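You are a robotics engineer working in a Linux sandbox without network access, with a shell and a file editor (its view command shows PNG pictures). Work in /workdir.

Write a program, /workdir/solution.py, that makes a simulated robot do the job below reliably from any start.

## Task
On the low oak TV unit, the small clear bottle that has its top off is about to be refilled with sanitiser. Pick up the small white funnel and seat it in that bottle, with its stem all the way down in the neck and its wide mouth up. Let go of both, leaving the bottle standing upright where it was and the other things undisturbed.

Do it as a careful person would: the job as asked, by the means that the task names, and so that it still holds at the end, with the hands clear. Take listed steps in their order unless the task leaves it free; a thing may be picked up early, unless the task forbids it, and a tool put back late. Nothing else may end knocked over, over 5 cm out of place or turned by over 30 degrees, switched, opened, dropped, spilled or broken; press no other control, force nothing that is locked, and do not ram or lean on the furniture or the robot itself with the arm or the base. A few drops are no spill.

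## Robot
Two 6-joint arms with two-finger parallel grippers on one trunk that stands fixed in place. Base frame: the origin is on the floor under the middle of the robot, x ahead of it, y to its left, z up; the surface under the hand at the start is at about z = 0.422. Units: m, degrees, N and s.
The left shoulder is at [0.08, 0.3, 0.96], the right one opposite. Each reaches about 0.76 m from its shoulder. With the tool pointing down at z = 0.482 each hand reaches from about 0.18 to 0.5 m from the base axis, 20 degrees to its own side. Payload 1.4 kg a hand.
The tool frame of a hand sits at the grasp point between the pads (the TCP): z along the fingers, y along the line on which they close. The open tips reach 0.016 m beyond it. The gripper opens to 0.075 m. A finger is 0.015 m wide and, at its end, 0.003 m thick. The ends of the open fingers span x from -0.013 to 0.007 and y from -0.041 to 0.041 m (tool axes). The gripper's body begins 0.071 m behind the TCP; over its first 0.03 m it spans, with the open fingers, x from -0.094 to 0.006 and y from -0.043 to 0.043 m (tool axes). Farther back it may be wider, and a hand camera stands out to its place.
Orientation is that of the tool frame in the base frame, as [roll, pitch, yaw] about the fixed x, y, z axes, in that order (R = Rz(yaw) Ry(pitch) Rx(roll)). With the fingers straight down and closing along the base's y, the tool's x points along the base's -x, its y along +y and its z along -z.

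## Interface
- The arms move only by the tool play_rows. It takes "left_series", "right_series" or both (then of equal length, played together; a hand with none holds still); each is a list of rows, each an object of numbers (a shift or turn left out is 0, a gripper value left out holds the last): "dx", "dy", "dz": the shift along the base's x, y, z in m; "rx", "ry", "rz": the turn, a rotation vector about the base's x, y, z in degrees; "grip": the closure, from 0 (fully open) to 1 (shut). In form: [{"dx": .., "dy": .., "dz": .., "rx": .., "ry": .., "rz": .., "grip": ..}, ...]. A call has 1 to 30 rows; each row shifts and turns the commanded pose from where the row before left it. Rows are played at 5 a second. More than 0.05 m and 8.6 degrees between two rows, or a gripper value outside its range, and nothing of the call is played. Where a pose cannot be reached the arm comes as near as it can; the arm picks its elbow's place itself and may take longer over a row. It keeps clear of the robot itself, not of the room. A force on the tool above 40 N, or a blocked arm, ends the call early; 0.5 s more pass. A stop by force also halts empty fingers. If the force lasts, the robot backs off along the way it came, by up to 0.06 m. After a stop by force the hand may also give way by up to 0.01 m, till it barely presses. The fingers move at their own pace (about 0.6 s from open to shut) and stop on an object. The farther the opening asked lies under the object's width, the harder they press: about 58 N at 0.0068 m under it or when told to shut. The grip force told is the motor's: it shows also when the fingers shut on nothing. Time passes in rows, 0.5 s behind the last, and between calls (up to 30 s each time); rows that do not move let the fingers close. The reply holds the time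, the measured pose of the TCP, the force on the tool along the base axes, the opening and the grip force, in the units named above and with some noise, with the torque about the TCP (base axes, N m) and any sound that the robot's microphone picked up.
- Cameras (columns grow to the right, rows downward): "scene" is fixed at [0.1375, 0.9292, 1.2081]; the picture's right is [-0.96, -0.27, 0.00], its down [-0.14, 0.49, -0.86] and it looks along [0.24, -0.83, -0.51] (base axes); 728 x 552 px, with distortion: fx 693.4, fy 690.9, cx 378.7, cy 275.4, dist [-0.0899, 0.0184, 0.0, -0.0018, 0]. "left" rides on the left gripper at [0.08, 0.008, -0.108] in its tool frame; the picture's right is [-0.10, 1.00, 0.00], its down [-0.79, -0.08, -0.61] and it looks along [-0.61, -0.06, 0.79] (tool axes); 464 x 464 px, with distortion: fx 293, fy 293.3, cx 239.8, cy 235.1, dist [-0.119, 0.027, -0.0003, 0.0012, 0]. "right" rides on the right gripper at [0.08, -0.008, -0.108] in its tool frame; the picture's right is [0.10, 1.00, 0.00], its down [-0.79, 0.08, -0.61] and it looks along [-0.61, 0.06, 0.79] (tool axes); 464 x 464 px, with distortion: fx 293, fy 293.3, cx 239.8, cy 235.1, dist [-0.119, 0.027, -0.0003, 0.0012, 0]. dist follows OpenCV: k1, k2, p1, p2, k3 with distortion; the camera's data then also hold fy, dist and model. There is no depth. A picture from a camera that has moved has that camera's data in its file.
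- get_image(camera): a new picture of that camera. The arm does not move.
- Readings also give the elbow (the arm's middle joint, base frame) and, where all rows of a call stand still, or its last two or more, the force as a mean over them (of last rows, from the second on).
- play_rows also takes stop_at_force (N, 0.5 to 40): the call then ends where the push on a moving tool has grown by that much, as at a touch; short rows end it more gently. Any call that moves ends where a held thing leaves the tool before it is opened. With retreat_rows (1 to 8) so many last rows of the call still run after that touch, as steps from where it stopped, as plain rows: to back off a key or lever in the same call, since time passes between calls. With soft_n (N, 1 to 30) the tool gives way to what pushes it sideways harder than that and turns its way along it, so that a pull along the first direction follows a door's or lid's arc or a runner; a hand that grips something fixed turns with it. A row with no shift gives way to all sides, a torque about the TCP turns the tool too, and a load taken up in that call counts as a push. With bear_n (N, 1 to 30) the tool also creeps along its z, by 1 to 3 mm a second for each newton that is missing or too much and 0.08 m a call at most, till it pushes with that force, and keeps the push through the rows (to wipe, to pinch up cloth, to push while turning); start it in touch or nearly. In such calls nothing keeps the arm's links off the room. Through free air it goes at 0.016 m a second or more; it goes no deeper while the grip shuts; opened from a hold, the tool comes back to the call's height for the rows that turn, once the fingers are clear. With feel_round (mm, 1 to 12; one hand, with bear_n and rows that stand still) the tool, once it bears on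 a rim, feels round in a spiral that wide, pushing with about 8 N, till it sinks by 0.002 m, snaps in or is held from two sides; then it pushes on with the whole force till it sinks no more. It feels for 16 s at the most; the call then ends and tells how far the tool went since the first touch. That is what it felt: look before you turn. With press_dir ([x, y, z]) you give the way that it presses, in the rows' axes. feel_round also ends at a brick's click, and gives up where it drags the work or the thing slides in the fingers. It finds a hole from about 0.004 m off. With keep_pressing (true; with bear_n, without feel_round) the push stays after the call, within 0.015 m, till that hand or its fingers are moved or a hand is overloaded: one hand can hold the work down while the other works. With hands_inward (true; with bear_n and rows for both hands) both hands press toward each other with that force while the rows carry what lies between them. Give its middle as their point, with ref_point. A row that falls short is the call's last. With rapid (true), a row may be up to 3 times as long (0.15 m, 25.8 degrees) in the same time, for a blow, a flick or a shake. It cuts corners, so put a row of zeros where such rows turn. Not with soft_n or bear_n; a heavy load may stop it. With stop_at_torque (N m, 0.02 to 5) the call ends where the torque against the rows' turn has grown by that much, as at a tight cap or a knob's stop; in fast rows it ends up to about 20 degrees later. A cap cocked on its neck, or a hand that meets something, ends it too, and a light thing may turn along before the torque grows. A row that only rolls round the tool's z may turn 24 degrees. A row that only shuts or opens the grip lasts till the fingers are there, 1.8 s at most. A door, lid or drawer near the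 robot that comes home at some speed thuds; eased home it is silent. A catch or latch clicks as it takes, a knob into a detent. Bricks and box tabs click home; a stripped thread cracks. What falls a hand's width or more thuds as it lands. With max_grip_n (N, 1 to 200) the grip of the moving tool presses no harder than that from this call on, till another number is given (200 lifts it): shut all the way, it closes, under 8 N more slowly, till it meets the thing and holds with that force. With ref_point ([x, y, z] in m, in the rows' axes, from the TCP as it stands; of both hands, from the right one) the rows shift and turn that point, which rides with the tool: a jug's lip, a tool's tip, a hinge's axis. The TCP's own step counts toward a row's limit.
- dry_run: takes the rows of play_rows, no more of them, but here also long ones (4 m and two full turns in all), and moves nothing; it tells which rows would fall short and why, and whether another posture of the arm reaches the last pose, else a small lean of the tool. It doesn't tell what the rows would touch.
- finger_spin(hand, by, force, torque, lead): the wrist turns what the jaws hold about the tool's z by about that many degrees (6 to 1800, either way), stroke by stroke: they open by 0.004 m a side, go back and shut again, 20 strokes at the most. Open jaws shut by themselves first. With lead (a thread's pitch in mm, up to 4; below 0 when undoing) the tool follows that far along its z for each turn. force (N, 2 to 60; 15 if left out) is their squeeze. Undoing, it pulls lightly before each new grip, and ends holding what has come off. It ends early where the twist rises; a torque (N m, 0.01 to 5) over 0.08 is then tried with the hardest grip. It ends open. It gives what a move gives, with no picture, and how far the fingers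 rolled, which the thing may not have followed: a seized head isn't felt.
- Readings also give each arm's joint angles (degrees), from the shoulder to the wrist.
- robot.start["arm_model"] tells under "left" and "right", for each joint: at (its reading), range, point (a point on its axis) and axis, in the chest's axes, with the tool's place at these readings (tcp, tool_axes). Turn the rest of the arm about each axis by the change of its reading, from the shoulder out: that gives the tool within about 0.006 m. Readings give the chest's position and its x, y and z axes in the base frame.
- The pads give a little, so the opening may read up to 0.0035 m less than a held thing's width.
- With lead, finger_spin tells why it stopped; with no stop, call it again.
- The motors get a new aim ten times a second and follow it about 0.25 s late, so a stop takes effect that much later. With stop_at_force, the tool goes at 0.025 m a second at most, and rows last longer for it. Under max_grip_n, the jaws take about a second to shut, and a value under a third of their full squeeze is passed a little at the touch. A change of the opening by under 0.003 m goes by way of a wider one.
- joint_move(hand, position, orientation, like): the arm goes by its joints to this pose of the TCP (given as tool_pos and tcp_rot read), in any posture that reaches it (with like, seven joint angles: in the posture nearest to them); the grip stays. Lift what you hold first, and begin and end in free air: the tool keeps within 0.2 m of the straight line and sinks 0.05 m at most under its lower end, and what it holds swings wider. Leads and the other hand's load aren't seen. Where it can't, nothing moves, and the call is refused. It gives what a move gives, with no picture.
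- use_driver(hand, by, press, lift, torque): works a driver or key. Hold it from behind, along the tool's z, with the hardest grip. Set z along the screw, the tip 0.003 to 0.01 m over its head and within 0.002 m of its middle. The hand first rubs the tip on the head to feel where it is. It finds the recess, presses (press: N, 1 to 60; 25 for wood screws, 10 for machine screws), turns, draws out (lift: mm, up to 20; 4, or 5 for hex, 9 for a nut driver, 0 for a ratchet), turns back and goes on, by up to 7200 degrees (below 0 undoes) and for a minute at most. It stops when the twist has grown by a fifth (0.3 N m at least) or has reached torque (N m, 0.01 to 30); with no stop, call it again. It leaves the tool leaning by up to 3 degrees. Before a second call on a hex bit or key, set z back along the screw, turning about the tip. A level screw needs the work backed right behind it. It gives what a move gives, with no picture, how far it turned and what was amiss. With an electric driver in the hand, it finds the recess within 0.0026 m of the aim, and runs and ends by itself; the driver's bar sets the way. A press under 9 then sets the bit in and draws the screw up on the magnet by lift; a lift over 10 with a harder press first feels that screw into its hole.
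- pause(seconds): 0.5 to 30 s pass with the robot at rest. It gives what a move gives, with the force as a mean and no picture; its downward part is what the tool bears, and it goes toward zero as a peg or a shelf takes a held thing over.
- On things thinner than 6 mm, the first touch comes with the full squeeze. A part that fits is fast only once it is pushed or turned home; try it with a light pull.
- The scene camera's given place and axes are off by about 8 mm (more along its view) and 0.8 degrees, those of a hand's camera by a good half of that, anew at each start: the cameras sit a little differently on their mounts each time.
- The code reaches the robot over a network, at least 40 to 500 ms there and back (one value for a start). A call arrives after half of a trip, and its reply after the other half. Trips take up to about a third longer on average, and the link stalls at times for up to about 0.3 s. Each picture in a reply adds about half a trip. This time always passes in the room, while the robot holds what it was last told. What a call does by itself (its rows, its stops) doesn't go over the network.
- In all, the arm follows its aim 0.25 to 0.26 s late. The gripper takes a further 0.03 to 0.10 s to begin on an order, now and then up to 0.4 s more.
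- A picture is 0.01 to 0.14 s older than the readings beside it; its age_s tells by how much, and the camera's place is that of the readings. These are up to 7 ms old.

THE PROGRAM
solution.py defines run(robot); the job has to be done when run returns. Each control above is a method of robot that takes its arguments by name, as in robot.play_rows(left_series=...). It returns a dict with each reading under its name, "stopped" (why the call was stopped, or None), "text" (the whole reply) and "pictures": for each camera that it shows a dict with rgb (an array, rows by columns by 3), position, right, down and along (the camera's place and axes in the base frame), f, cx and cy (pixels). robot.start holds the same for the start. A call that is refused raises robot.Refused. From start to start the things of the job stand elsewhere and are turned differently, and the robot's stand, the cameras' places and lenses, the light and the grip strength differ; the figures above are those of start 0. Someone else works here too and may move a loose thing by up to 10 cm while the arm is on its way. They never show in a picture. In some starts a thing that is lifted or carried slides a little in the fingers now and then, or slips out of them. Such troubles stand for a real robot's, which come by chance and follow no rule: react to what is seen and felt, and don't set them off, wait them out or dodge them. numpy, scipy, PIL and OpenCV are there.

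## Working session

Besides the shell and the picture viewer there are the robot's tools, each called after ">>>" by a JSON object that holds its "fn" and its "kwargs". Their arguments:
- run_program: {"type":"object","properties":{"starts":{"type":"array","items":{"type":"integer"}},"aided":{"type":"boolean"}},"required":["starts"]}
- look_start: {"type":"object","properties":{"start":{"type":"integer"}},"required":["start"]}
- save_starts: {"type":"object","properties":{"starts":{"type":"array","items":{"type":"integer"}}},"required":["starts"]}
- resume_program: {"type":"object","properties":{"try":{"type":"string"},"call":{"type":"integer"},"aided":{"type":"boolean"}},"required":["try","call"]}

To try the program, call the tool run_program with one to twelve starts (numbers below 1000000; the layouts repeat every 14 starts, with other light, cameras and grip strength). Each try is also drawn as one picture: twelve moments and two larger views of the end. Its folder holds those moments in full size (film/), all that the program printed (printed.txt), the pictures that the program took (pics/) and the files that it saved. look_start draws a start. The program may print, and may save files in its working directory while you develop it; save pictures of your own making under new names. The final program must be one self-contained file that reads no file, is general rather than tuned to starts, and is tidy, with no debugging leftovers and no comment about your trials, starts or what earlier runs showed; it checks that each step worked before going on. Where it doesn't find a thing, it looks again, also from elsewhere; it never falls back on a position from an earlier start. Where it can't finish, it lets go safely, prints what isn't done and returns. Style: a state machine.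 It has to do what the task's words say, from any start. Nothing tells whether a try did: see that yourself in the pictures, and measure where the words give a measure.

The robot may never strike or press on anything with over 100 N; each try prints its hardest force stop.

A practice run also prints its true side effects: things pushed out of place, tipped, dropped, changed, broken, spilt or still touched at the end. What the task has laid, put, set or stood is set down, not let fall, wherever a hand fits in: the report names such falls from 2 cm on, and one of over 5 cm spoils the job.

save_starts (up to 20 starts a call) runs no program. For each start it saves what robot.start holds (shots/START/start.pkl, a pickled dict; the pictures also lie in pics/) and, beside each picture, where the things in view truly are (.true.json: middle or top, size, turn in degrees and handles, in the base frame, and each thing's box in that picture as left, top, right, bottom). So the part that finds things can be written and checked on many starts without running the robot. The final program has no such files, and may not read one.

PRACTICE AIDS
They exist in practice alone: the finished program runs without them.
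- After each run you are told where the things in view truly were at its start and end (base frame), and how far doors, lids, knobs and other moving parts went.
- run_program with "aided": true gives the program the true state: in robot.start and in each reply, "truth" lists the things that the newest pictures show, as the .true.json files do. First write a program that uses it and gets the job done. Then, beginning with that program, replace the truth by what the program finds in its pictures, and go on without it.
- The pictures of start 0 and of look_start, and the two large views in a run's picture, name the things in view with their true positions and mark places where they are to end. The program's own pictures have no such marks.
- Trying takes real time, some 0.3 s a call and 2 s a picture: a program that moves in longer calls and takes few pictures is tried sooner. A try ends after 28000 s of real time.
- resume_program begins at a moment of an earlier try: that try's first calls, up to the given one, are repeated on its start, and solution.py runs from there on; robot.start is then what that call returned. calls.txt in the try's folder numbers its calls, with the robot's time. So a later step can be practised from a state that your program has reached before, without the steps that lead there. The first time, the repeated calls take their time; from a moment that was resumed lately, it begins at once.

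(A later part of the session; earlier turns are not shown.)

>>> {"fn": "run_program", "kwargs": {"starts": [0,10,13,2,6,12], "aided": true}}

```text
start 0: the program ran to its end; ended at 133 s after 78 calls; force stops 0; side effects: none; picture: runs/008_start0/film.png
truly, at the start (base frame, m): small funnel middle [0.536, 0.137, 0.445], turned -7.0 degrees; small white-topped spray bottle middle [0.486, -0.017, 0.467], turned -60.0 degrees; large black pump head middle [0.409, -0.158, 0.654], slid to -0.0 (shut 0.0, open 0.014); large black pump top middle [0.405, -0.163, 0.531], turned 165.0 degrees; large black-topped pump bottle middle [0.405, -0.163, 0.52], turned 165.0 degrees; small pink pump middle [0.565, -0.005, 0.533], slid to -0.0 (shut 0.0, open 0.006); pink pump top middle [0.561, -0.001, 0.474], turned -41.0 degrees; small pink-topped lotion bottle middle [0.561, -0.001, 0.467], turned -41.0 degrees; pink spray button middle [0.623, 0.057, 0.533], slid to -0.0 (shut 0.0, open 0.005); clear spray cover middle [0.623, 0.057, 0.529], turned -35.0 degrees; pink spray top middle [0.623, 0.057, 0.475], turned -35.0 degrees; small pink-topped spray bottle middle [0.623, 0.057, 0.467], turned -35.0 degrees
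truly, at the end (base frame, m): small funnel middle [0.488, -0.018, 0.515], turned -2.0 degrees; small white-topped spray bottle middle [0.488, -0.017, 0.467], turned -61.0 degrees; large black pump head middle [0.409, -0.158, 0.654], slid to -0.0 (shut 0.0, open 0.014); large black pump top middle [0.405, -0.163, 0.531], turned 165.0 degrees; large black-topped pump bottle middle [0.405, -0.163, 0.52], turned 165.0 degrees
truly, parts that move: large black pump head slides from 0 (shut) to 14 (open) mm: -0 at the start, -0 to -0 on the way, -0 at the end; small pink pump slides from 0 (shut) to 6 (open) mm: -0 at the start, -0 to -0 on the way, -0 at the end; pink spray button slides from 0 (shut) to 5 (open) mm: -0 at the start, -0 to -0 on the way, -0 at the end; white spray button slides from 0 (shut) to 5 (open) mm: -0 at the start, -0 to -0 on the way, -0 at the end
The funnel is seated in the bottle.

start 10: the program ran to its end; ended at 191 s after 129 calls; force stops 0; side effects: none; picture: runs/008_start10/film.png
truly, at the start (base frame, m): small funnel middle [0.545, 0.07, 0.445], turned 173.0 degrees; small white-topped spray bottle middle [0.452, -0.163, 0.467], turned 140.0 degrees; large black pump head middle [0.409, -0.229, 0.654], slid to -0.0 (shut 0.0, open 0.014); large black pump top middle [0.405, -0.234, 0.531], turned 165.0 degrees; large black-topped pump bottle middle [0.405, -0.234, 0.52], turned 165.0 degrees; small pink pump middle [0.565, -0.075, 0.533], slid to -0.0 (shut 0.0, open 0.006); pink spray button middle [0.623, -0.014, 0.533], slid to -0.0 (shut 0.0, open 0.005); clear spray cover middle [0.623, -0.014, 0.529], turned -35.0 degrees; pink pump top middle [0.561, -0.072, 0.474], turned -41.0 degrees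; pink spray top middle [0.623, -0.014, 0.475], turned -35.0 degrees; small pink-topped spray bottle middle [0.623, -0.014, 0.467], turned -35.0 degrees; small pink-topped lotion bottle middle [0.561, -0.072, 0.467], turned -41.0 degrees; white spray button middle [0.725, 0.021, 0.432], slid to -0.0 (shut 0.0, open 0.005); clear spray cover middle [0.728, 0.018, 0.432], turned -135.0 degrees
truly, at the end (base frame, m): small funnel middle [0.453, -0.167, 0.515], turned 137.0 degrees; small white-topped spray bottle middle [0.454, -0.167, 0.467], turned 140.0 degrees; large black pump head middle [0.409, -0.229, 0.654], slid to -0.0 (shut 0.0, open 0.014); large black pump top middle [0.405, -0.234, 0.531], turned 165.0 degrees; large black-topped pump bottle middle [0.405, -0.234, 0.52], turned 165.0 degrees
truly, parts that move: large black pump head slides from 0 (shut) to 14 (open) mm: -0 at the start, -0 to -0 on the way, -0 at the end; small pink pump slides from 0 (shut) to 6 (open) mm: -0 at the start, -0 to -0 on the way, -0 at the end; pink spray button slides from 0 (shut) to 5 (open) mm: -0 at the start, -0 to -0 on the way, -0 at the end; white spray button slides from 0 (shut) to 5 (open) mm: -0 at the start, -0 to -0 on the way, -0 at the end
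The funnel is seated in the bottle.

start 13: the program ran to its end; ended at 346 s after 108 calls; force stops 0; side effects: funnel tipped; funnel is still touched; picture: runs/008_start13/film.png
truly, at the start (base frame, m): small funnel middle [0.504, 0.022, 0.445], turned 142.0 degrees; small white-topped spray bottle middle [0.639, -0.097, 0.467], turned -24.0 degrees; large black pump head middle [0.444, -0.193, 0.654], slid to -0.0 (shut 0.0, open 0.014); large black pump top middle [0.441, -0.199, 0.531], turned 165.0 degrees; large black-topped pump bottle middle [0.441, -0.199, 0.52], turned 165.0 degrees; small pink pump middle [0.6, -0.04, 0.533], slid to -0.0 (shut 0.0, open 0.006); pink pump top middle [0.596, -0.037, 0.474], turned -41.0 degrees; pink spray button middle [0.658, 0.022, 0.533], slid to -0.0 (shut 0.0, open 0.005); clear spray cover middle [0.658, 0.022, 0.529], turned -35.0 degrees; small pink-topped lotion bottle middle [0.596, -0.037, 0.467], turned -41.0 degrees; pink spray top middle [0.658, 0.022, 0.475], turned -35.0 degrees
truly, at the end (base frame, m): small funnel middle [0.265, -0.315, 0.798], turned -50.0 degrees; small white-topped spray bottle middle [0.639, -0.097, 0.467], turned -24.0 degrees; large black pump head middle [0.444, -0.193, 0.654], slid to -0.0 (shut 0.0, open 0.014); large black pump top middle [0.441, -0.199, 0.531], turned 165.0 degrees; large black-topped pump bottle middle [0.441, -0.199, 0.52], turned 165.0 degrees
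truly, parts that move: large black pump head slides from 0 (shut) to 14 (open) mm: -0 at the start, -0 to -0 on the way, -0 at the end; small pink pump slides from 0 (shut) to 6 (open) mm: -0 at the start, -0 to -0 on the way, -0 at the end; pink spray button slides from 0 (shut) to 5 (open) mm: -0 at the start, -0 to -0 on the way, -0 at the end; white spray button slides from 0 (shut) to 5 (open) mm: -0 at the start, -0 to -0 on the way, -0 at the end
    ^^^^^^^^^^^^^^^^^^^^^^^^^^^^^^^
RuntimeError: dev abort

start 2: the program ran to its end; ended at 369 s after 190 calls; force stops 0; side effects: none; picture: runs/008_start2/film.png
truly, at the start (base frame, m): small funnel middle [0.53, 0.112, 0.445], turned 147.0 degrees; small white-topped spray bottle middle [0.621, -0.085, 0.467], turned 98.0 degrees; large black pump head middle [0.409, -0.158, 0.654], slid to -0.0 (shut 0.0, open 0.014); large black pump top middle [0.405, -0.163, 0.531], turned 165.0 degrees; large black-topped pump bottle middle [0.405, -0.163, 0.52], turned 165.0 degrees; pink spray button middle [0.623, 0.057, 0.533], slid to -0.0 (shut 0.0, open 0.005); clear spray cover middle [0.623, 0.057, 0.529], turned -35.0 degrees; small pink pump middle [0.565, -0.005, 0.533], slid to -0.0 (shut 0.0, open 0.006); pink spray top middle [0.623, 0.057, 0.475], turned -35.0 degrees; pink pump top middle [0.561, -0.001, 0.474], turned -41.0 degrees; small pink-topped spray bottle middle [0.623, 0.057, 0.467], turned -35.0 degrees; small pink-topped lotion bottle middle [0.561, -0.001, 0.467], turned -41.0 degrees; white spray button middle [0.725, 0.092, 0.432], slid to -0.0 (shut 0.0, open 0.005); clear spray cover middle [0.728, 0.089, 0.432], turned -135.0 degrees
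truly, at the end (base frame, m): small funnel middle [0.622, -0.084, 0.515], turned 38.0 degrees; small white-topped spray bottle middle [0.622, -0.084, 0.467], turned 98.0 degrees; large black pump head middle [0.409, -0.158, 0.654], slid to -0.0 (shut 0.0, open 0.014); large black pump top middle [0.405, -0.163, 0.531], turned 165.0 degrees; large black-topped pump bottle middle [0.405, -0.163, 0.52], turned 165.0 degrees
truly, parts that move: large black pump head slides from 0 (shut) to 14 (open) mm: -0 at the start, -0 to -0 on the way, -0 at the end; pink spray button slides from 0 (shut) to 5 (open) mm: -0 at the start, -0 to -0 on the way, -0 at the end; small pink pump slides from 0 (shut) to 6 (open) mm: -0 at the start, -0 to -0 on the way, -0 at the end; white spray button slides from 0 (shut) to 5 (open) mm: -0 at the start, -0 to -0 on the way, -0 at the end
The funnel is seated in the bottle.

start 6: the program ran to its end; ended at 347 s after 192 calls; force stops 0; side effects: none; picture: runs/008_start6/film.png
truly, at the start (base frame, m): small funnel middle [0.473, 0.064, 0.445], turned 59.0 degrees; small white-topped spray bottle middle [0.414, -0.107, 0.467], turned -81.0 degrees; large black pump head middle [0.373, -0.193, 0.654], slid to -0.0 (shut 0.0, open 0.014); large black pump top middle [0.37, -0.199, 0.531], turned 165.0 degrees; large black-topped pump bottle middle [0.37, -0.199, 0.52], turned 165.0 degrees; small pink pump middle [0.529, -0.04, 0.533], slid to -0.0 (shut 0.0, open 0.006); pink pump top middle [0.525, -0.037, 0.474], turned -41.0 degrees; pink spray button middle [0.587, 0.022, 0.533], slid to -0.0 (shut 0.0, open 0.005); clear spray cover middle [0.587, 0.022, 0.529], turned -35.0 degrees; small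 pink-topped lotion bottle middle [0.525, -0.037, 0.467], turned -41.0 degrees; pink spray top middle [0.587, 0.022, 0.475], turned -35.0 degrees; small pink-topped spray bottle middle [0.587, 0.022, 0.467], turned -35.0 degrees
truly, at the end (base frame, m): small funnel middle [0.413, -0.106, 0.515], turned -65.0 degrees; small white-topped spray bottle middle [0.413, -0.106, 0.467], turned -78.0 degrees; large black pump head middle [0.373, -0.193, 0.654], slid to -0.0 (shut 0.0, open 0.014); large black pump top middle [0.37, -0.199, 0.531], turned 165.0 degrees; large black-topped pump bottle middle [0.37, -0.199, 0.52], turned 165.0 degrees; small pink pump middle [0.529, -0.04, 0.533], slid to -0.0 (shut 0.0, open 0.006)
truly, parts that move: large black pump head slides from 0 (shut) to 14 (open) mm: -0 at the start, -0 to -0 on the way, -0 at the end; small pink pump slides from 0 (shut) to 6 (open) mm: -0 at the start, -0 to -0 on the way, -0 at the end; pink spray button slides from 0 (shut) to 5 (open) mm: -0 at the start, -0 to -0 on the way, -0 at the end; white spray button slides from 0 (shut) to 5 (open) mm: -0 at the start, -0 to -0 on the way, -0 at the end
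The funnel is seated in the bottle.

start 12: the program ran to its end; ended at 138 s after 83 calls; force stops 0; side effects: none; picture: runs/008_start12/film.png
truly, at the start (base frame, m): small funnel middle [0.412, 0.025, 0.445], turned 106.0 degrees; small white-topped spray bottle middle [0.33, -0.032, 0.467], turned -47.0 degrees; large black pump head middle [0.373, -0.193, 0.654], slid to -0.0 (shut 0.0, open 0.014); large black pump top middle [0.37, -0.199, 0.531], turned 165.0 degrees; large black-topped pump bottle middle [0.37, -0.199, 0.52], turned 165.0 degrees; small pink pump middle [0.529, -0.04, 0.533], slid to -0.0 (shut 0.0, open 0.006); pink spray button middle [0.587, 0.022, 0.533], slid to -0.0 (shut 0.0, open 0.005); clear spray cover middle [0.587, 0.022, 0.529], turned -35.0 degrees; pink pump top middle [0.525, -0.037, 0.474], turned -41.0 degrees; pink spray top middle [0.587, 0.022, 0.475], turned -35.0 degrees; small pink-topped spray bottle middle [0.587, 0.022, 0.467], turned -35.0 degrees; small pink-topped lotion bottle middle [0.525, -0.037, 0.467], turned -41.0 degrees
truly, at the end (base frame, m): small funnel middle [0.33, -0.032, 0.515], turned 148.0 degrees; small white-topped spray bottle middle [0.33, -0.032, 0.467], turned -46.0 degrees; large black pump head middle [0.373, -0.193, 0.654], slid to -0.0 (shut 0.0, open 0.014); large black pump top middle [0.37, -0.199, 0.531], turned 165.0 degrees; large black-topped pump bottle middle [0.37, -0.199, 0.52], turned 165.0 degrees; small pink pump middle [0.529, -0.04, 0.533], slid to -0.0 (shut 0.0, open 0.006)
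truly, parts that move: large black pump head slides from 0 (shut) to 14 (open) mm: -0 at the start, -0 to -0 on the way, -0 at the end; small pink pump slides from 0 (shut) to 6 (open) mm: -0 at the start, -0 to -0 on the way, -0 at the end; pink spray button slides from 0 (shut) to 5 (open) mm: -0 at the start, -0 to -0 on the way, -0 at the end; white spray button slides from 0 (shut) to 5 (open) mm: -0 at the start, -0 to -0 on the way, -0 at the end
The funnel is seated in the bottle.
```

```bash
cd /workdir && cat dev/keep.sh && bash dev/keep.sh; ls; ls runs data; wc -l src/*
```

```text
#!/bin/bash
for d in /workdir/runs/*_start*; do b=$(basename $d); if [ -d $d/pics ] && [ ! -d /workdir/data/$b ]; then mkdir -p /workdir/data/$b; cp -l $d/pics/* /workdir/data/$b/ 2>/dev/null || cp $d/pics/* /workdir/data/$b/; fi; done
data
dev
pics
runs
shots
solution.py
src
start0
data:
006_start0
006_start1
006_start4
006_start5
006_start6
006_start7
007_start0
008_start0
008_start10
008_start12
008_start13
008_start2
008_start6

runs:
002_start0
003_start0
004_start0
005_start0
006_start0
006_start1
006_start4
006_start5
006_start6
006_start7
007_start0
008_start0
008_start10
008_start12
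008_start13
008_start2
008_start6
   79 src/a_head.py
  223 src/b_vision.py
   87 src/c_scan.py
  238 src/d_arm.py
   90 src/e_room.py
  118 src/f_plan.py
  322 src/g_job.py
 1157 total
```

```bash
cd /workdir && cat src/a_head.py src/b_vision.py src/c_scan.py
```

```text
"""Seat the small white funnel in the open clear bottle on the TV unit.

The funnel is gripped across its rim. Funnel, bottle and fingers are located by
fitting their outlines to the pictures, and the last centimetres of each move
are steered by what the hand's own camera sees. Lengths are in metres.
"""
from collections import namedtuple
from itertools import product

import cv2
import numpy as np
from scipy.spatial.transform import Rotation

UP = np.array([0.0, 0.0, 1.0])
LEVEL = np.array([1.0, 1.0, 0.0])
TABLE_Z = 0.422
TABLE_AREA = ((0.20, -0.42), (0.80, 0.40))  # the part of the room that is searched
FUNNEL_HEIGHT, FUNNEL_RADIUS = 0.0475, 0.024
BOTTLE_HEIGHT = 0.091
SEAT = 0.021  # height of a seated funnel's rim over the neck
OPEN_GAP = 0.075

Pose = namedtuple("Pose", "pos axis")  # middle of a round thing's mouth, and the way it faces


# ---------------------------------------------------------------- geometry

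def unit(v):
    return v / np.maximum(np.linalg.norm(v, axis=-1, keepdims=True), 1e-12)


def length(v):
    return np.linalg.norm(v, axis=-1)


def dot(a, b):
    return np.sum(a * b, axis=-1)


def turn(vector):
    return Rotation.from_rotvec(vector).as_matrix()


def turn_onto(a, b):
    """The smallest rotation vector that takes direction a to direction b."""
    cross = np.cross(a, b)
    return unit(cross) * np.arctan2(length(cross), a @ b)


def degrees_between(a, b):
    return np.degrees(length(turn_onto(a, b)))


def bearing(angle):
    return np.stack([np.cos(angle), np.sin(angle), np.zeros_like(angle)], -1)


def frame_along(axis):
    """Axes whose z is the given one and whose y is level."""
    y = np.cross(UP, axis)
    y = unit(y) if length(y) > 1e-6 else np.array([0.0, 1.0, 0.0])
    return np.column_stack([np.cross(y, axis), y, axis])


def at_height(pos, z):
    return pos * LEVEL + UP * z


def lattice(*axes):
    return np.stack(np.meshgrid(*axes, indexing="ij"), -1).reshape(-1, len(axes))


def along_lines(corners, count):
    """Evenly spread points on a chain of lines, and the chain's direction at each."""
    corners = np.asarray(corners, float)
    sides = np.diff(corners, axis=0)
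    shares = (np.arange(count) + 0.5) / count
    points = corners[:-1, None] + sides[:, None] * shares[:, None]
    return points.reshape(-1, corners.shape[1]), np.repeat(unit(sides), count, axis=0)


# ---------------------------------------------------------------- pictures

def sample(image, pixels):
    """The image's values at the given places, interpolated."""
    flat = pixels.reshape(-1, 2)
    padded = np.zeros((len(flat) // 1024 * 1024 + 1024, 2), np.float32)
    padded[:len(flat)] = flat
    values = cv2.remap(image, padded.reshape(-1, 1024, 2), None, cv2.INTER_LINEAR,
                       borderMode=cv2.BORDER_REPLICATE)
    values = values.reshape((-1,) + image.shape[2:])[:len(flat)]
    return values.reshape(pixels.shape[:-1] + image.shape[2:])


class View:
    """A picture with its camera, and the channels that the searches work on."""

    def __init__(self, picture):
        self.pos = np.array(picture["position"], float)
        u, _, vt = np.linalg.svd(np.column_stack([picture[k] for k in ("right", "down", "along")]))
        self.axes = u @ vt
        self.focal = np.array([picture["f"], picture.get("fy", picture["f"])], float)
        self.centre = np.array([picture["cx"], picture["cy"]], float)
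        self.dist = np.array(picture.get("dist", np.zeros(5)), float)

        self.rgb = cv2.GaussianBlur(np.asarray(picture["rgb"], np.float32), (0, 0), 0.6)
        red, green, blue = cv2.split(cv2.GaussianBlur(self.rgb, (0, 0), 1.0) + 1.0)
        brown = (red > 1.2 * green) & (blue < 0.55 * red) & (red > 15)
        share = float(np.median(blue[brown] / red[brown])) if brown.sum() > 500 else 0.2
        self.wood_red = float(np.median(red[brown])) if brown.sum() > 500 else 100.0
        # Oak in any shade is near zero in this channel; white and clear plastic stand out.
        self.pale = self.rgb[..., 2] - share * self.rgb[..., 0]
        self.paleness = (blue / red - share) / (1 - share)
        self.wood = ((self.paleness < 0.22) & (red > 1.05 * green) & (red > 10)).astype(np.float32)
        whitish = (self.paleness > 0.6) & (red > 0.5 * self.wood_red)
        oak = np.median(self.rgb[brown], axis=0) if brown.sum() > 500 else np.array([100.0, 70.0, 20.0])
        white = np.median(self.rgb[whitish], axis=0) if whitish.sum() > 500 else np.array([100.0, 100.0, 90.0])
        # Pink is what no mix of oak and white gives.
        self.pink = (self.rgb @ unit(np.cross(oak, white)) / (length(self.rgb) + 30)).astype(np.float32)
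        self.free = np.zeros_like(self.wood)  # where the picture shows the room
        self.free[2:-2, 2:-2] = 1

    def project(self, points):
        local = (points - self.pos) @ self.axes
        flat = np.clip(local[..., :2] / np.maximum(local[..., 2:], 1e-3), -2, 2)
        x, y = flat[..., 0], flat[..., 1]
        r2 = x * x + y * y
        k1, k2, p1, p2, k3 = self.dist
        bounded = np.minimum(r2, 2.0)
        gain = 1 + bounded * (k1 + bounded * (k2 + bounded * k3))
        u = x * gain + 2 * p1 * x * y + p2 * (r2 + 2 * x * x)
        v = y * gain + p1 * (r2 + 2 * y * y) + 2 * p2 * x * y
        return np.stack([u, v], -1) * self.focal + self.centre

    def at(self, image, points):
        return sample(image, self.project(points))

    def shows(self, points):
        return self.at(self.free, points) > 0.99

    def pixel_size(self, point):
        return length(point - self.pos) / self.focal[0]

    def blank(self, points):
        """Mark the part of the picture that a convex body covers."""
        hull = cv2.convexHull(np.round(self.project(points)).astype(np.int32))
        cv2.fillConvexPoly(self.free, hull, 0)


# ---------------------------------------------------------------- shapes

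class Shape:
    """A body of revolution: radius and height in mm, from its foot up to its mouth at zero.

    Each ring is (radius, height, kind, arc): a bright "line" or a "step" that is bright on
    its outside, on the "near" or "far" half of the body or "all" round it.
    """

    def __init__(self, profile, rings=()):
        self.profile = np.array(profile, float) / 1000
        self.rings = [(r / 1000, z / 1000, kind, arc) for r, z, kind, arc in rings]
        self.height = -self.profile[0, 1]

    def covers(self, pose, eye, points, margin=0.0):
        """Whether the lines of sight to the points pass through the body."""
        sight = unit(points - eye)
        nearest = dot(pose.pos - pose.axis * self.height / 2 - eye, sight)
        steps = nearest[:, None] + np.linspace(-0.6, 0.6, 90) * self.height
        offset = eye + sight[:, None] * steps[..., None] - pose.pos
        z = offset @ pose.axis
        radius = np.interp(z, self.profile[:, 1], self.profile[:, 0] + margin, left=0, right=0)
        return (dot(offset, offset) - z * z < radius * radius - 1e-12).any(axis=1)

    def _contour(self, reach, rise, step):
        """Rows of (radius, height, angle, tangent's r and z, normal's r and z) on the contour."""
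        chain = np.vstack([[0, self.profile[0, 1]], self.profile, [0, 0]])
        sides = np.diff(chain, axis=0)
        normals = unit(sides[:, ::-1] * [1, -1])
        rows = []
        for i, (r, z) in enumerate(self.profile):
            angles = self._angles(r, step)
            faces = [n[0] * (reach * np.cos(angles) - r) + n[1] * (rise - z) for n in normals[i:i + 2]]
            between = unit(normals[i] + normals[i + 1])
            rows += [(r, z, a, 0, 0, *between) for a in angles[faces[0] * faces[1] < 0]]
        for start, side, normal in zip(self.profile[:-1], sides[1:], normals[1:]):
            for r, z in along_lines([start, start + side], max(1, round(length(side) / step)))[0]:
                cosine = (r - normal[1] * (rise - z) / normal[0]) / max(reach, 1e-6)
                if abs(cosine) < 1:
                    rows += [(r, z, sign * np.arccos(cosine), *side, *normal) for sign in (1, -1)]
        return rows

    @staticmethod
    def _angles(radius, step):
        count = max(10, int(2 * np.pi * radius / step))
        return (np.arange(count) + 0.5) * 2 * np.pi / count

    def edges(self, pose, eye, step):
        """Points on the edges seen from the eye, the way to each one's dark side, and its kind."""
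        frame = frame_along(pose.axis)
        local = (eye - pose.pos) @ frame
        rows = self._contour(np.hypot(local[0], local[1]), local[2], step)
        kinds = ["outline"] * len(rows)
        for r, z, kind, arc in self.rings:
            angles = self._angles(r, step)
            keep = {"all": angles >= 0, "near": np.cos(angles) > 0.3, "far": np.cos(angles) < -0.3}[arc]
            rows += [(r, z, a, 0, 0, -1, 0) for a in angles[keep]]
            kinds += [kind] * int(keep.sum())
        r, z, angle, tangent_r, tangent_z, normal_r, normal_z = np.array(rows).T[..., None]
        radial = bearing(angle[:, 0] + np.arctan2(local[1], local[0])) @ frame.T
        points = pose.pos + radial * r + pose.axis * z
        tangents = np.where(tangent_z == 0, np.cross(pose.axis, radial),
                            radial * tangent_r + pose.axis * tangent_z)
        outward = unit(np.cross(tangents, points - eye))
        outward *= np.sign(dot(outward, radial * normal_r + pose.axis * normal_z))[:, None]
        kinds = np.array(kinds)
        keep = (kinds != "outline") | ~self.covers(pose, eye, points + 0.0004 * outward)
        if not 0.1 < local[2] / length(local) < 0.7 or step > 0.002:
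            keep &= kinds != "step"  # too near another edge to be told from it
        return points[keep], outward[keep], kinds[keep]


FUNNEL = Shape([(4.2, -47.5), (4.9, -27.1), (22.7, -5), (24, 0)], [(22.9, 0.6, "step", "near")])
BOTTLE = Shape([(14.6, -90.9), (15.5, -88.9), (15.7, -24.6), (14.9, -20.8), (10.6, -14.2), (9.1, 0)],
               [(10, -14, "line", "all"), (13.3, -90.2, "line", "far")])


def strengths(view, points, outward, kinds, offsets):
    """How plainly each edge shows at each offset (in pixels), and the pixels to a metre there."""
    pixels = view.project(points)
    across = (view.project(points + 1e-4 * outward) - pixels) / 1e-4
    scale, across = length(across), unit(across)
    places = pixels[:, None] + across[:, None] * offsets[:, None]
    half = np.where(kinds == "line", np.maximum(1.5, 0.0013 * scale), 0.7)[:, None, None] * across[:, None]
    inner, middle, outer = (sample(view.pale, places + k * half) for k in (-1, 0, 1))
    step = inner - outer
    against_other = sample(view.wood, pixels + 4 * across)[:, None] < 0.5
    step = np.where((kinds == "outline")[:, None] & against_other, np.abs(step), step)
    return np.where((kinds == "line")[:, None], middle - (inner + outer) / 2, step), scale


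def peaks(strength, offsets, reach):
    """Offset and height of the best peak in each row, near ones preferred."""
    inner = strength[:, 1:-1]
    is_peak = (inner >= strength[:, :-2]) & (inner >= strength[:, 2:])
    best = np.argmax(inner * is_peak * np.exp(-0.5 * (offsets[1:-1] / reach) ** 2), axis=1)
    row = np.arange(len(best))
    a, b, c = (strength[row, best + k] for k in range(3))
    fine = np.clip(0.5 * (a - c) / np.minimum(a - 2 * b + c, -1e-6), -1, 1) * (offsets[1] - offsets[0])
    return offsets[best + 1] + fine, np.maximum(b, 0) * is_peak[row, best]


def robust_solve(jacobian, misses, weights, spread, prior, prior_sd):
    """Least squares that discounts misses beyond the spread and is drawn toward a prior."""
    x = np.zeros(jacobian.shape[1])
    stiffness = (0.5 / np.asarray(prior_sd)) ** 2
    for widening in (3, 2, 1, 1, 1):
        w = weights / (1 + ((misses - jacobian @ x) / (spread * widening)) ** 2)
        x = np.linalg.solve(jacobian.T @ (jacobian * w[:, None]) + np.diag(stiffness),
                            jacobian.T @ (w * misses) + stiffness * prior)
    return x


def fit(view, shape, guess, shift_sd=0.02, tilt_sd=5.0, hidden_by=None, reaches=(6, 4, 3, 2, 1.5, 1.5)):
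    """Refine a pose on the picture's edges. Gives it with the share of edges that agree."""
    pose = guess
    step = max(0.0012, 1.5 * view.pixel_size(guess.pos))
    for reach in reaches:
        points, outward, kinds = shape.edges(pose, view.pos, step)
        keep = view.shows(points)
        if hidden_by is not None:
            keep &= ~FUNNEL.covers(hidden_by, view.pos, points, margin=0.0015)
        if keep.mean() < 0.3:
            return guess, 0.0
        points, outward, kinds = points[keep], outward[keep], kinds[keep]
        offsets = np.arange(-reach - 0.5, reach + 0.51, 0.5)
        strength, scale = strengths(view, points, outward, kinds, offsets)
        misses, heights = peaks(strength, offsets, reach)
        weights = np.clip(heights / max(np.median(heights), 4.0), 0, 1) ** 2
        tilt_axes = frame_along(pose.axis)[:, :2]
        jacobian = np.column_stack([outward, np.cross(points - pose.pos, outward) @ tilt_axes]) * scale[:, None]
        prior = np.r_[guess.pos - pose.pos, turn_onto(pose.axis, guess.axis) @ tilt_axes]
        x = robust_solve(jacobian, misses, weights, reach / 4, prior, [shift_sd] * 3 + [np.radians(tilt_sd)] * 2)
        pose = Pose(pose.pos + x[:3], turn(tilt_axes @ x[3:]) @ pose.axis)
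    agree = (np.abs(misses - jacobian @ x) < 0.8) & (heights > 3)
    return pose, float(agree.mean())


def match(view, shape, pose, shifts, on_wood=True, hidden_by=None):
    """How well the shape fits the picture at each shift from the pose, from 0 to 1."""
    pixel = view.pixel_size(pose.pos)
    points, outward, kinds = shape.edges(pose, view.pos, max(0.003, 2.5 * pixel))
    half = outward * max(0.0016, 1.5 * pixel)
    places = points + shifts[:, None]
    seen = view.shows(places)
    if hidden_by is not None:
        seen &= ~FUNNEL.covers(hidden_by, view.pos, points, margin=0.002)
    inner, middle, outer = (view.at(view.pale, places + k * half) for k in (-1, 0, 1))
    step = inner - outer if on_wood else np.abs(inner - outer)
    strength = np.where(kinds == "line", 2 * middle - inner - outer, step)
    clear = np.tanh(strength / (4 + 0.5 * np.abs(np.minimum(inner, outer)) * on_wood + 0.1 * view.wood_red))
    weights = np.where(kinds == "outline", 1.0, 0.4) * seen
    return dot(clear, weights) / np.maximum(weights.sum(axis=1), 0.6 * np.sum(kinds == "outline"))


# ---------------------------------------------------------------- finding things

LYING = np.arctan2(FUNNEL_RADIUS - FUNNEL.profile[0, 0], FUNNEL_HEIGHT)  # slope of a lying funnel's axis
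STANDING = Pose(UP * (TABLE_Z + FUNNEL_HEIGHT), UP)
UPSIDE_DOWN = Pose(UP * TABLE_Z, -UP)
BOTTLE_STANDING = Pose(UP * (TABLE_Z + BOTTLE_HEIGHT), UP)


def lying(angle):
    return Pose(UP * (TABLE_Z + FUNNEL_RADIUS * np.cos(LYING)),
                bearing(angle) * np.cos(LYING) + UP * np.sin(LYING))


def scan(view, shape, stances, area=TABLE_AREA, least=0.55):
    """The places on the table where the shape may be in one of the stances, best first."""
    step = max(0.002, 1.6 * view.pixel_size(np.r_[np.mean(area, axis=0), TABLE_Z]))
    places = lattice(*(np.arange(lo, hi, step) for lo, hi in zip(*area)), [0.0])
    ring = bearing(np.arange(8) * np.pi / 4) * 0.04
    found = []
    for stance in stances:
        middles = places + stance.pos - stance.axis * shape.height / 4
        likely = view.shows(middles) & (view.at(view.wood, middles) < 0.5)
        likely[likely] = view.at(view.wood, at_height(middles[likely], TABLE_Z + 0.01)[:, None] + ring).mean(1) > 0.3
        kept = places[likely]
        _, tiles = np.unique(np.floor(kept[:, :2] / (12 * step)) @ [1000, 1], return_inverse=True)
        for tile in range(tiles.max(initial=-1) + 1):
            group = kept[tiles == tile]
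            middle = group.mean(axis=0)
            scores = match(view, shape, Pose(stance.pos + middle, stance.axis), group - middle)
            if scores.max() > least:
                found.append((scores.max(), Pose(stance.pos + group[scores.argmax()], stance.axis)))
    best = []
    for score, pose in sorted(found, key=lambda f: -f[0]):
        if all(length((pose.pos - other.pos) * LEVEL) > 0.028 for _, other in best):
            best.append((score, pose))
    return best


def cap_pinkness(view, bottle):
    """How pink it is where a cap on this bottle would be; None if that place is hidden."""
    cap = bottle.pos + lattice([-0.004, 0, 0.004], [-0.004, 0, 0.004], [-0.008, -0.003, 0.002])
    if view.shows(cap).mean() < 0.6:
        return None
    return float(np.median(view.at(view.pink, cap[view.shows(cap)])))


def scan_pump(view):
    """The likeliest place of the tall pump bottle: a clear body on the oak under a black top."""
    places = lattice(*(np.arange(lo, hi, 0.004) for lo, hi in zip(*TABLE_AREA)), [TABLE_Z])
    brightness = view.rgb.max(axis=2) / view.wood_red
    black = ((brightness < 0.6) & (view.wood < 0.5)).astype(np.float32)
    clear = ((view.pale > 0.12 * view.wood_red) & (view.wood < 0.5)).astype(np.float32)
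    places = places[view.shows(places + UP * 0.2) & (view.at(black, places + UP * 0.2) > 0.5)]

    def share(image, radius, heights):
        offsets = (bearing(np.arange(8) * np.pi / 4) * radius + UP * np.array(heights)[:, None, None]).reshape(-1, 3)
        points = places[:, None] + offsets
        seen = view.shows(points)
        return dot(view.at(image, points), seen) / np.maximum(seen.sum(axis=1), len(offsets) / 2)

    scores = (share(black, 0.011, [0.195, 0.205]) * share(black, 0.003, [0.22, 0.235])
              * share(clear, 0.018, [0.01, 0.04, 0.07, 0.1, 0.13]) * (1 - share(black, 0.03, [0.19]))
              * np.minimum(1, 2 * share(view.wood, 0.06, [0.0])))
    if scores.max(initial=0) < 0.3:
        return []
    return [(scores.max(), Pose(places[scores > 0.9 * scores.max()].mean(axis=0), UP))]


def find_wall(views):
    """The table's far edge as (direction away from the robot, distance), or None."""
    places = lattice(np.arange(0.1, 1.0, 0.005), np.arange(-0.6, 0.5, 0.005), [TABLE_Z])
    seen = sum(view.shows(places + shift).astype(float) for view, shift in views)
    wood = sum(view.at(view.wood * view.free, places + shift) for view, shift in views) / np.maximum(seen, 1)
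    places, wood = places[seen > 0], wood[seen > 0]
    best = (30, None)
    for away in bearing(np.radians(np.arange(-100, 100, 1.5))):
        distance = places @ away
        band = np.maximum(distance / 0.005, 0).astype(int)
        total, count = (np.convolve(np.bincount(band, w, 300), np.ones(4) / 4, "valid") for w in (wood, 0 * wood + 1))
        share = total / np.maximum(count, 1)
        drop = (share[:-5] - share[5:]) * np.minimum(count[:-5], count[5:])
        drop[:40] = 0
        if drop.max() > best[0]:
            best = (drop.max(), (away, (drop.argmax() + 4.5) * 0.005))
    return best[1]
```

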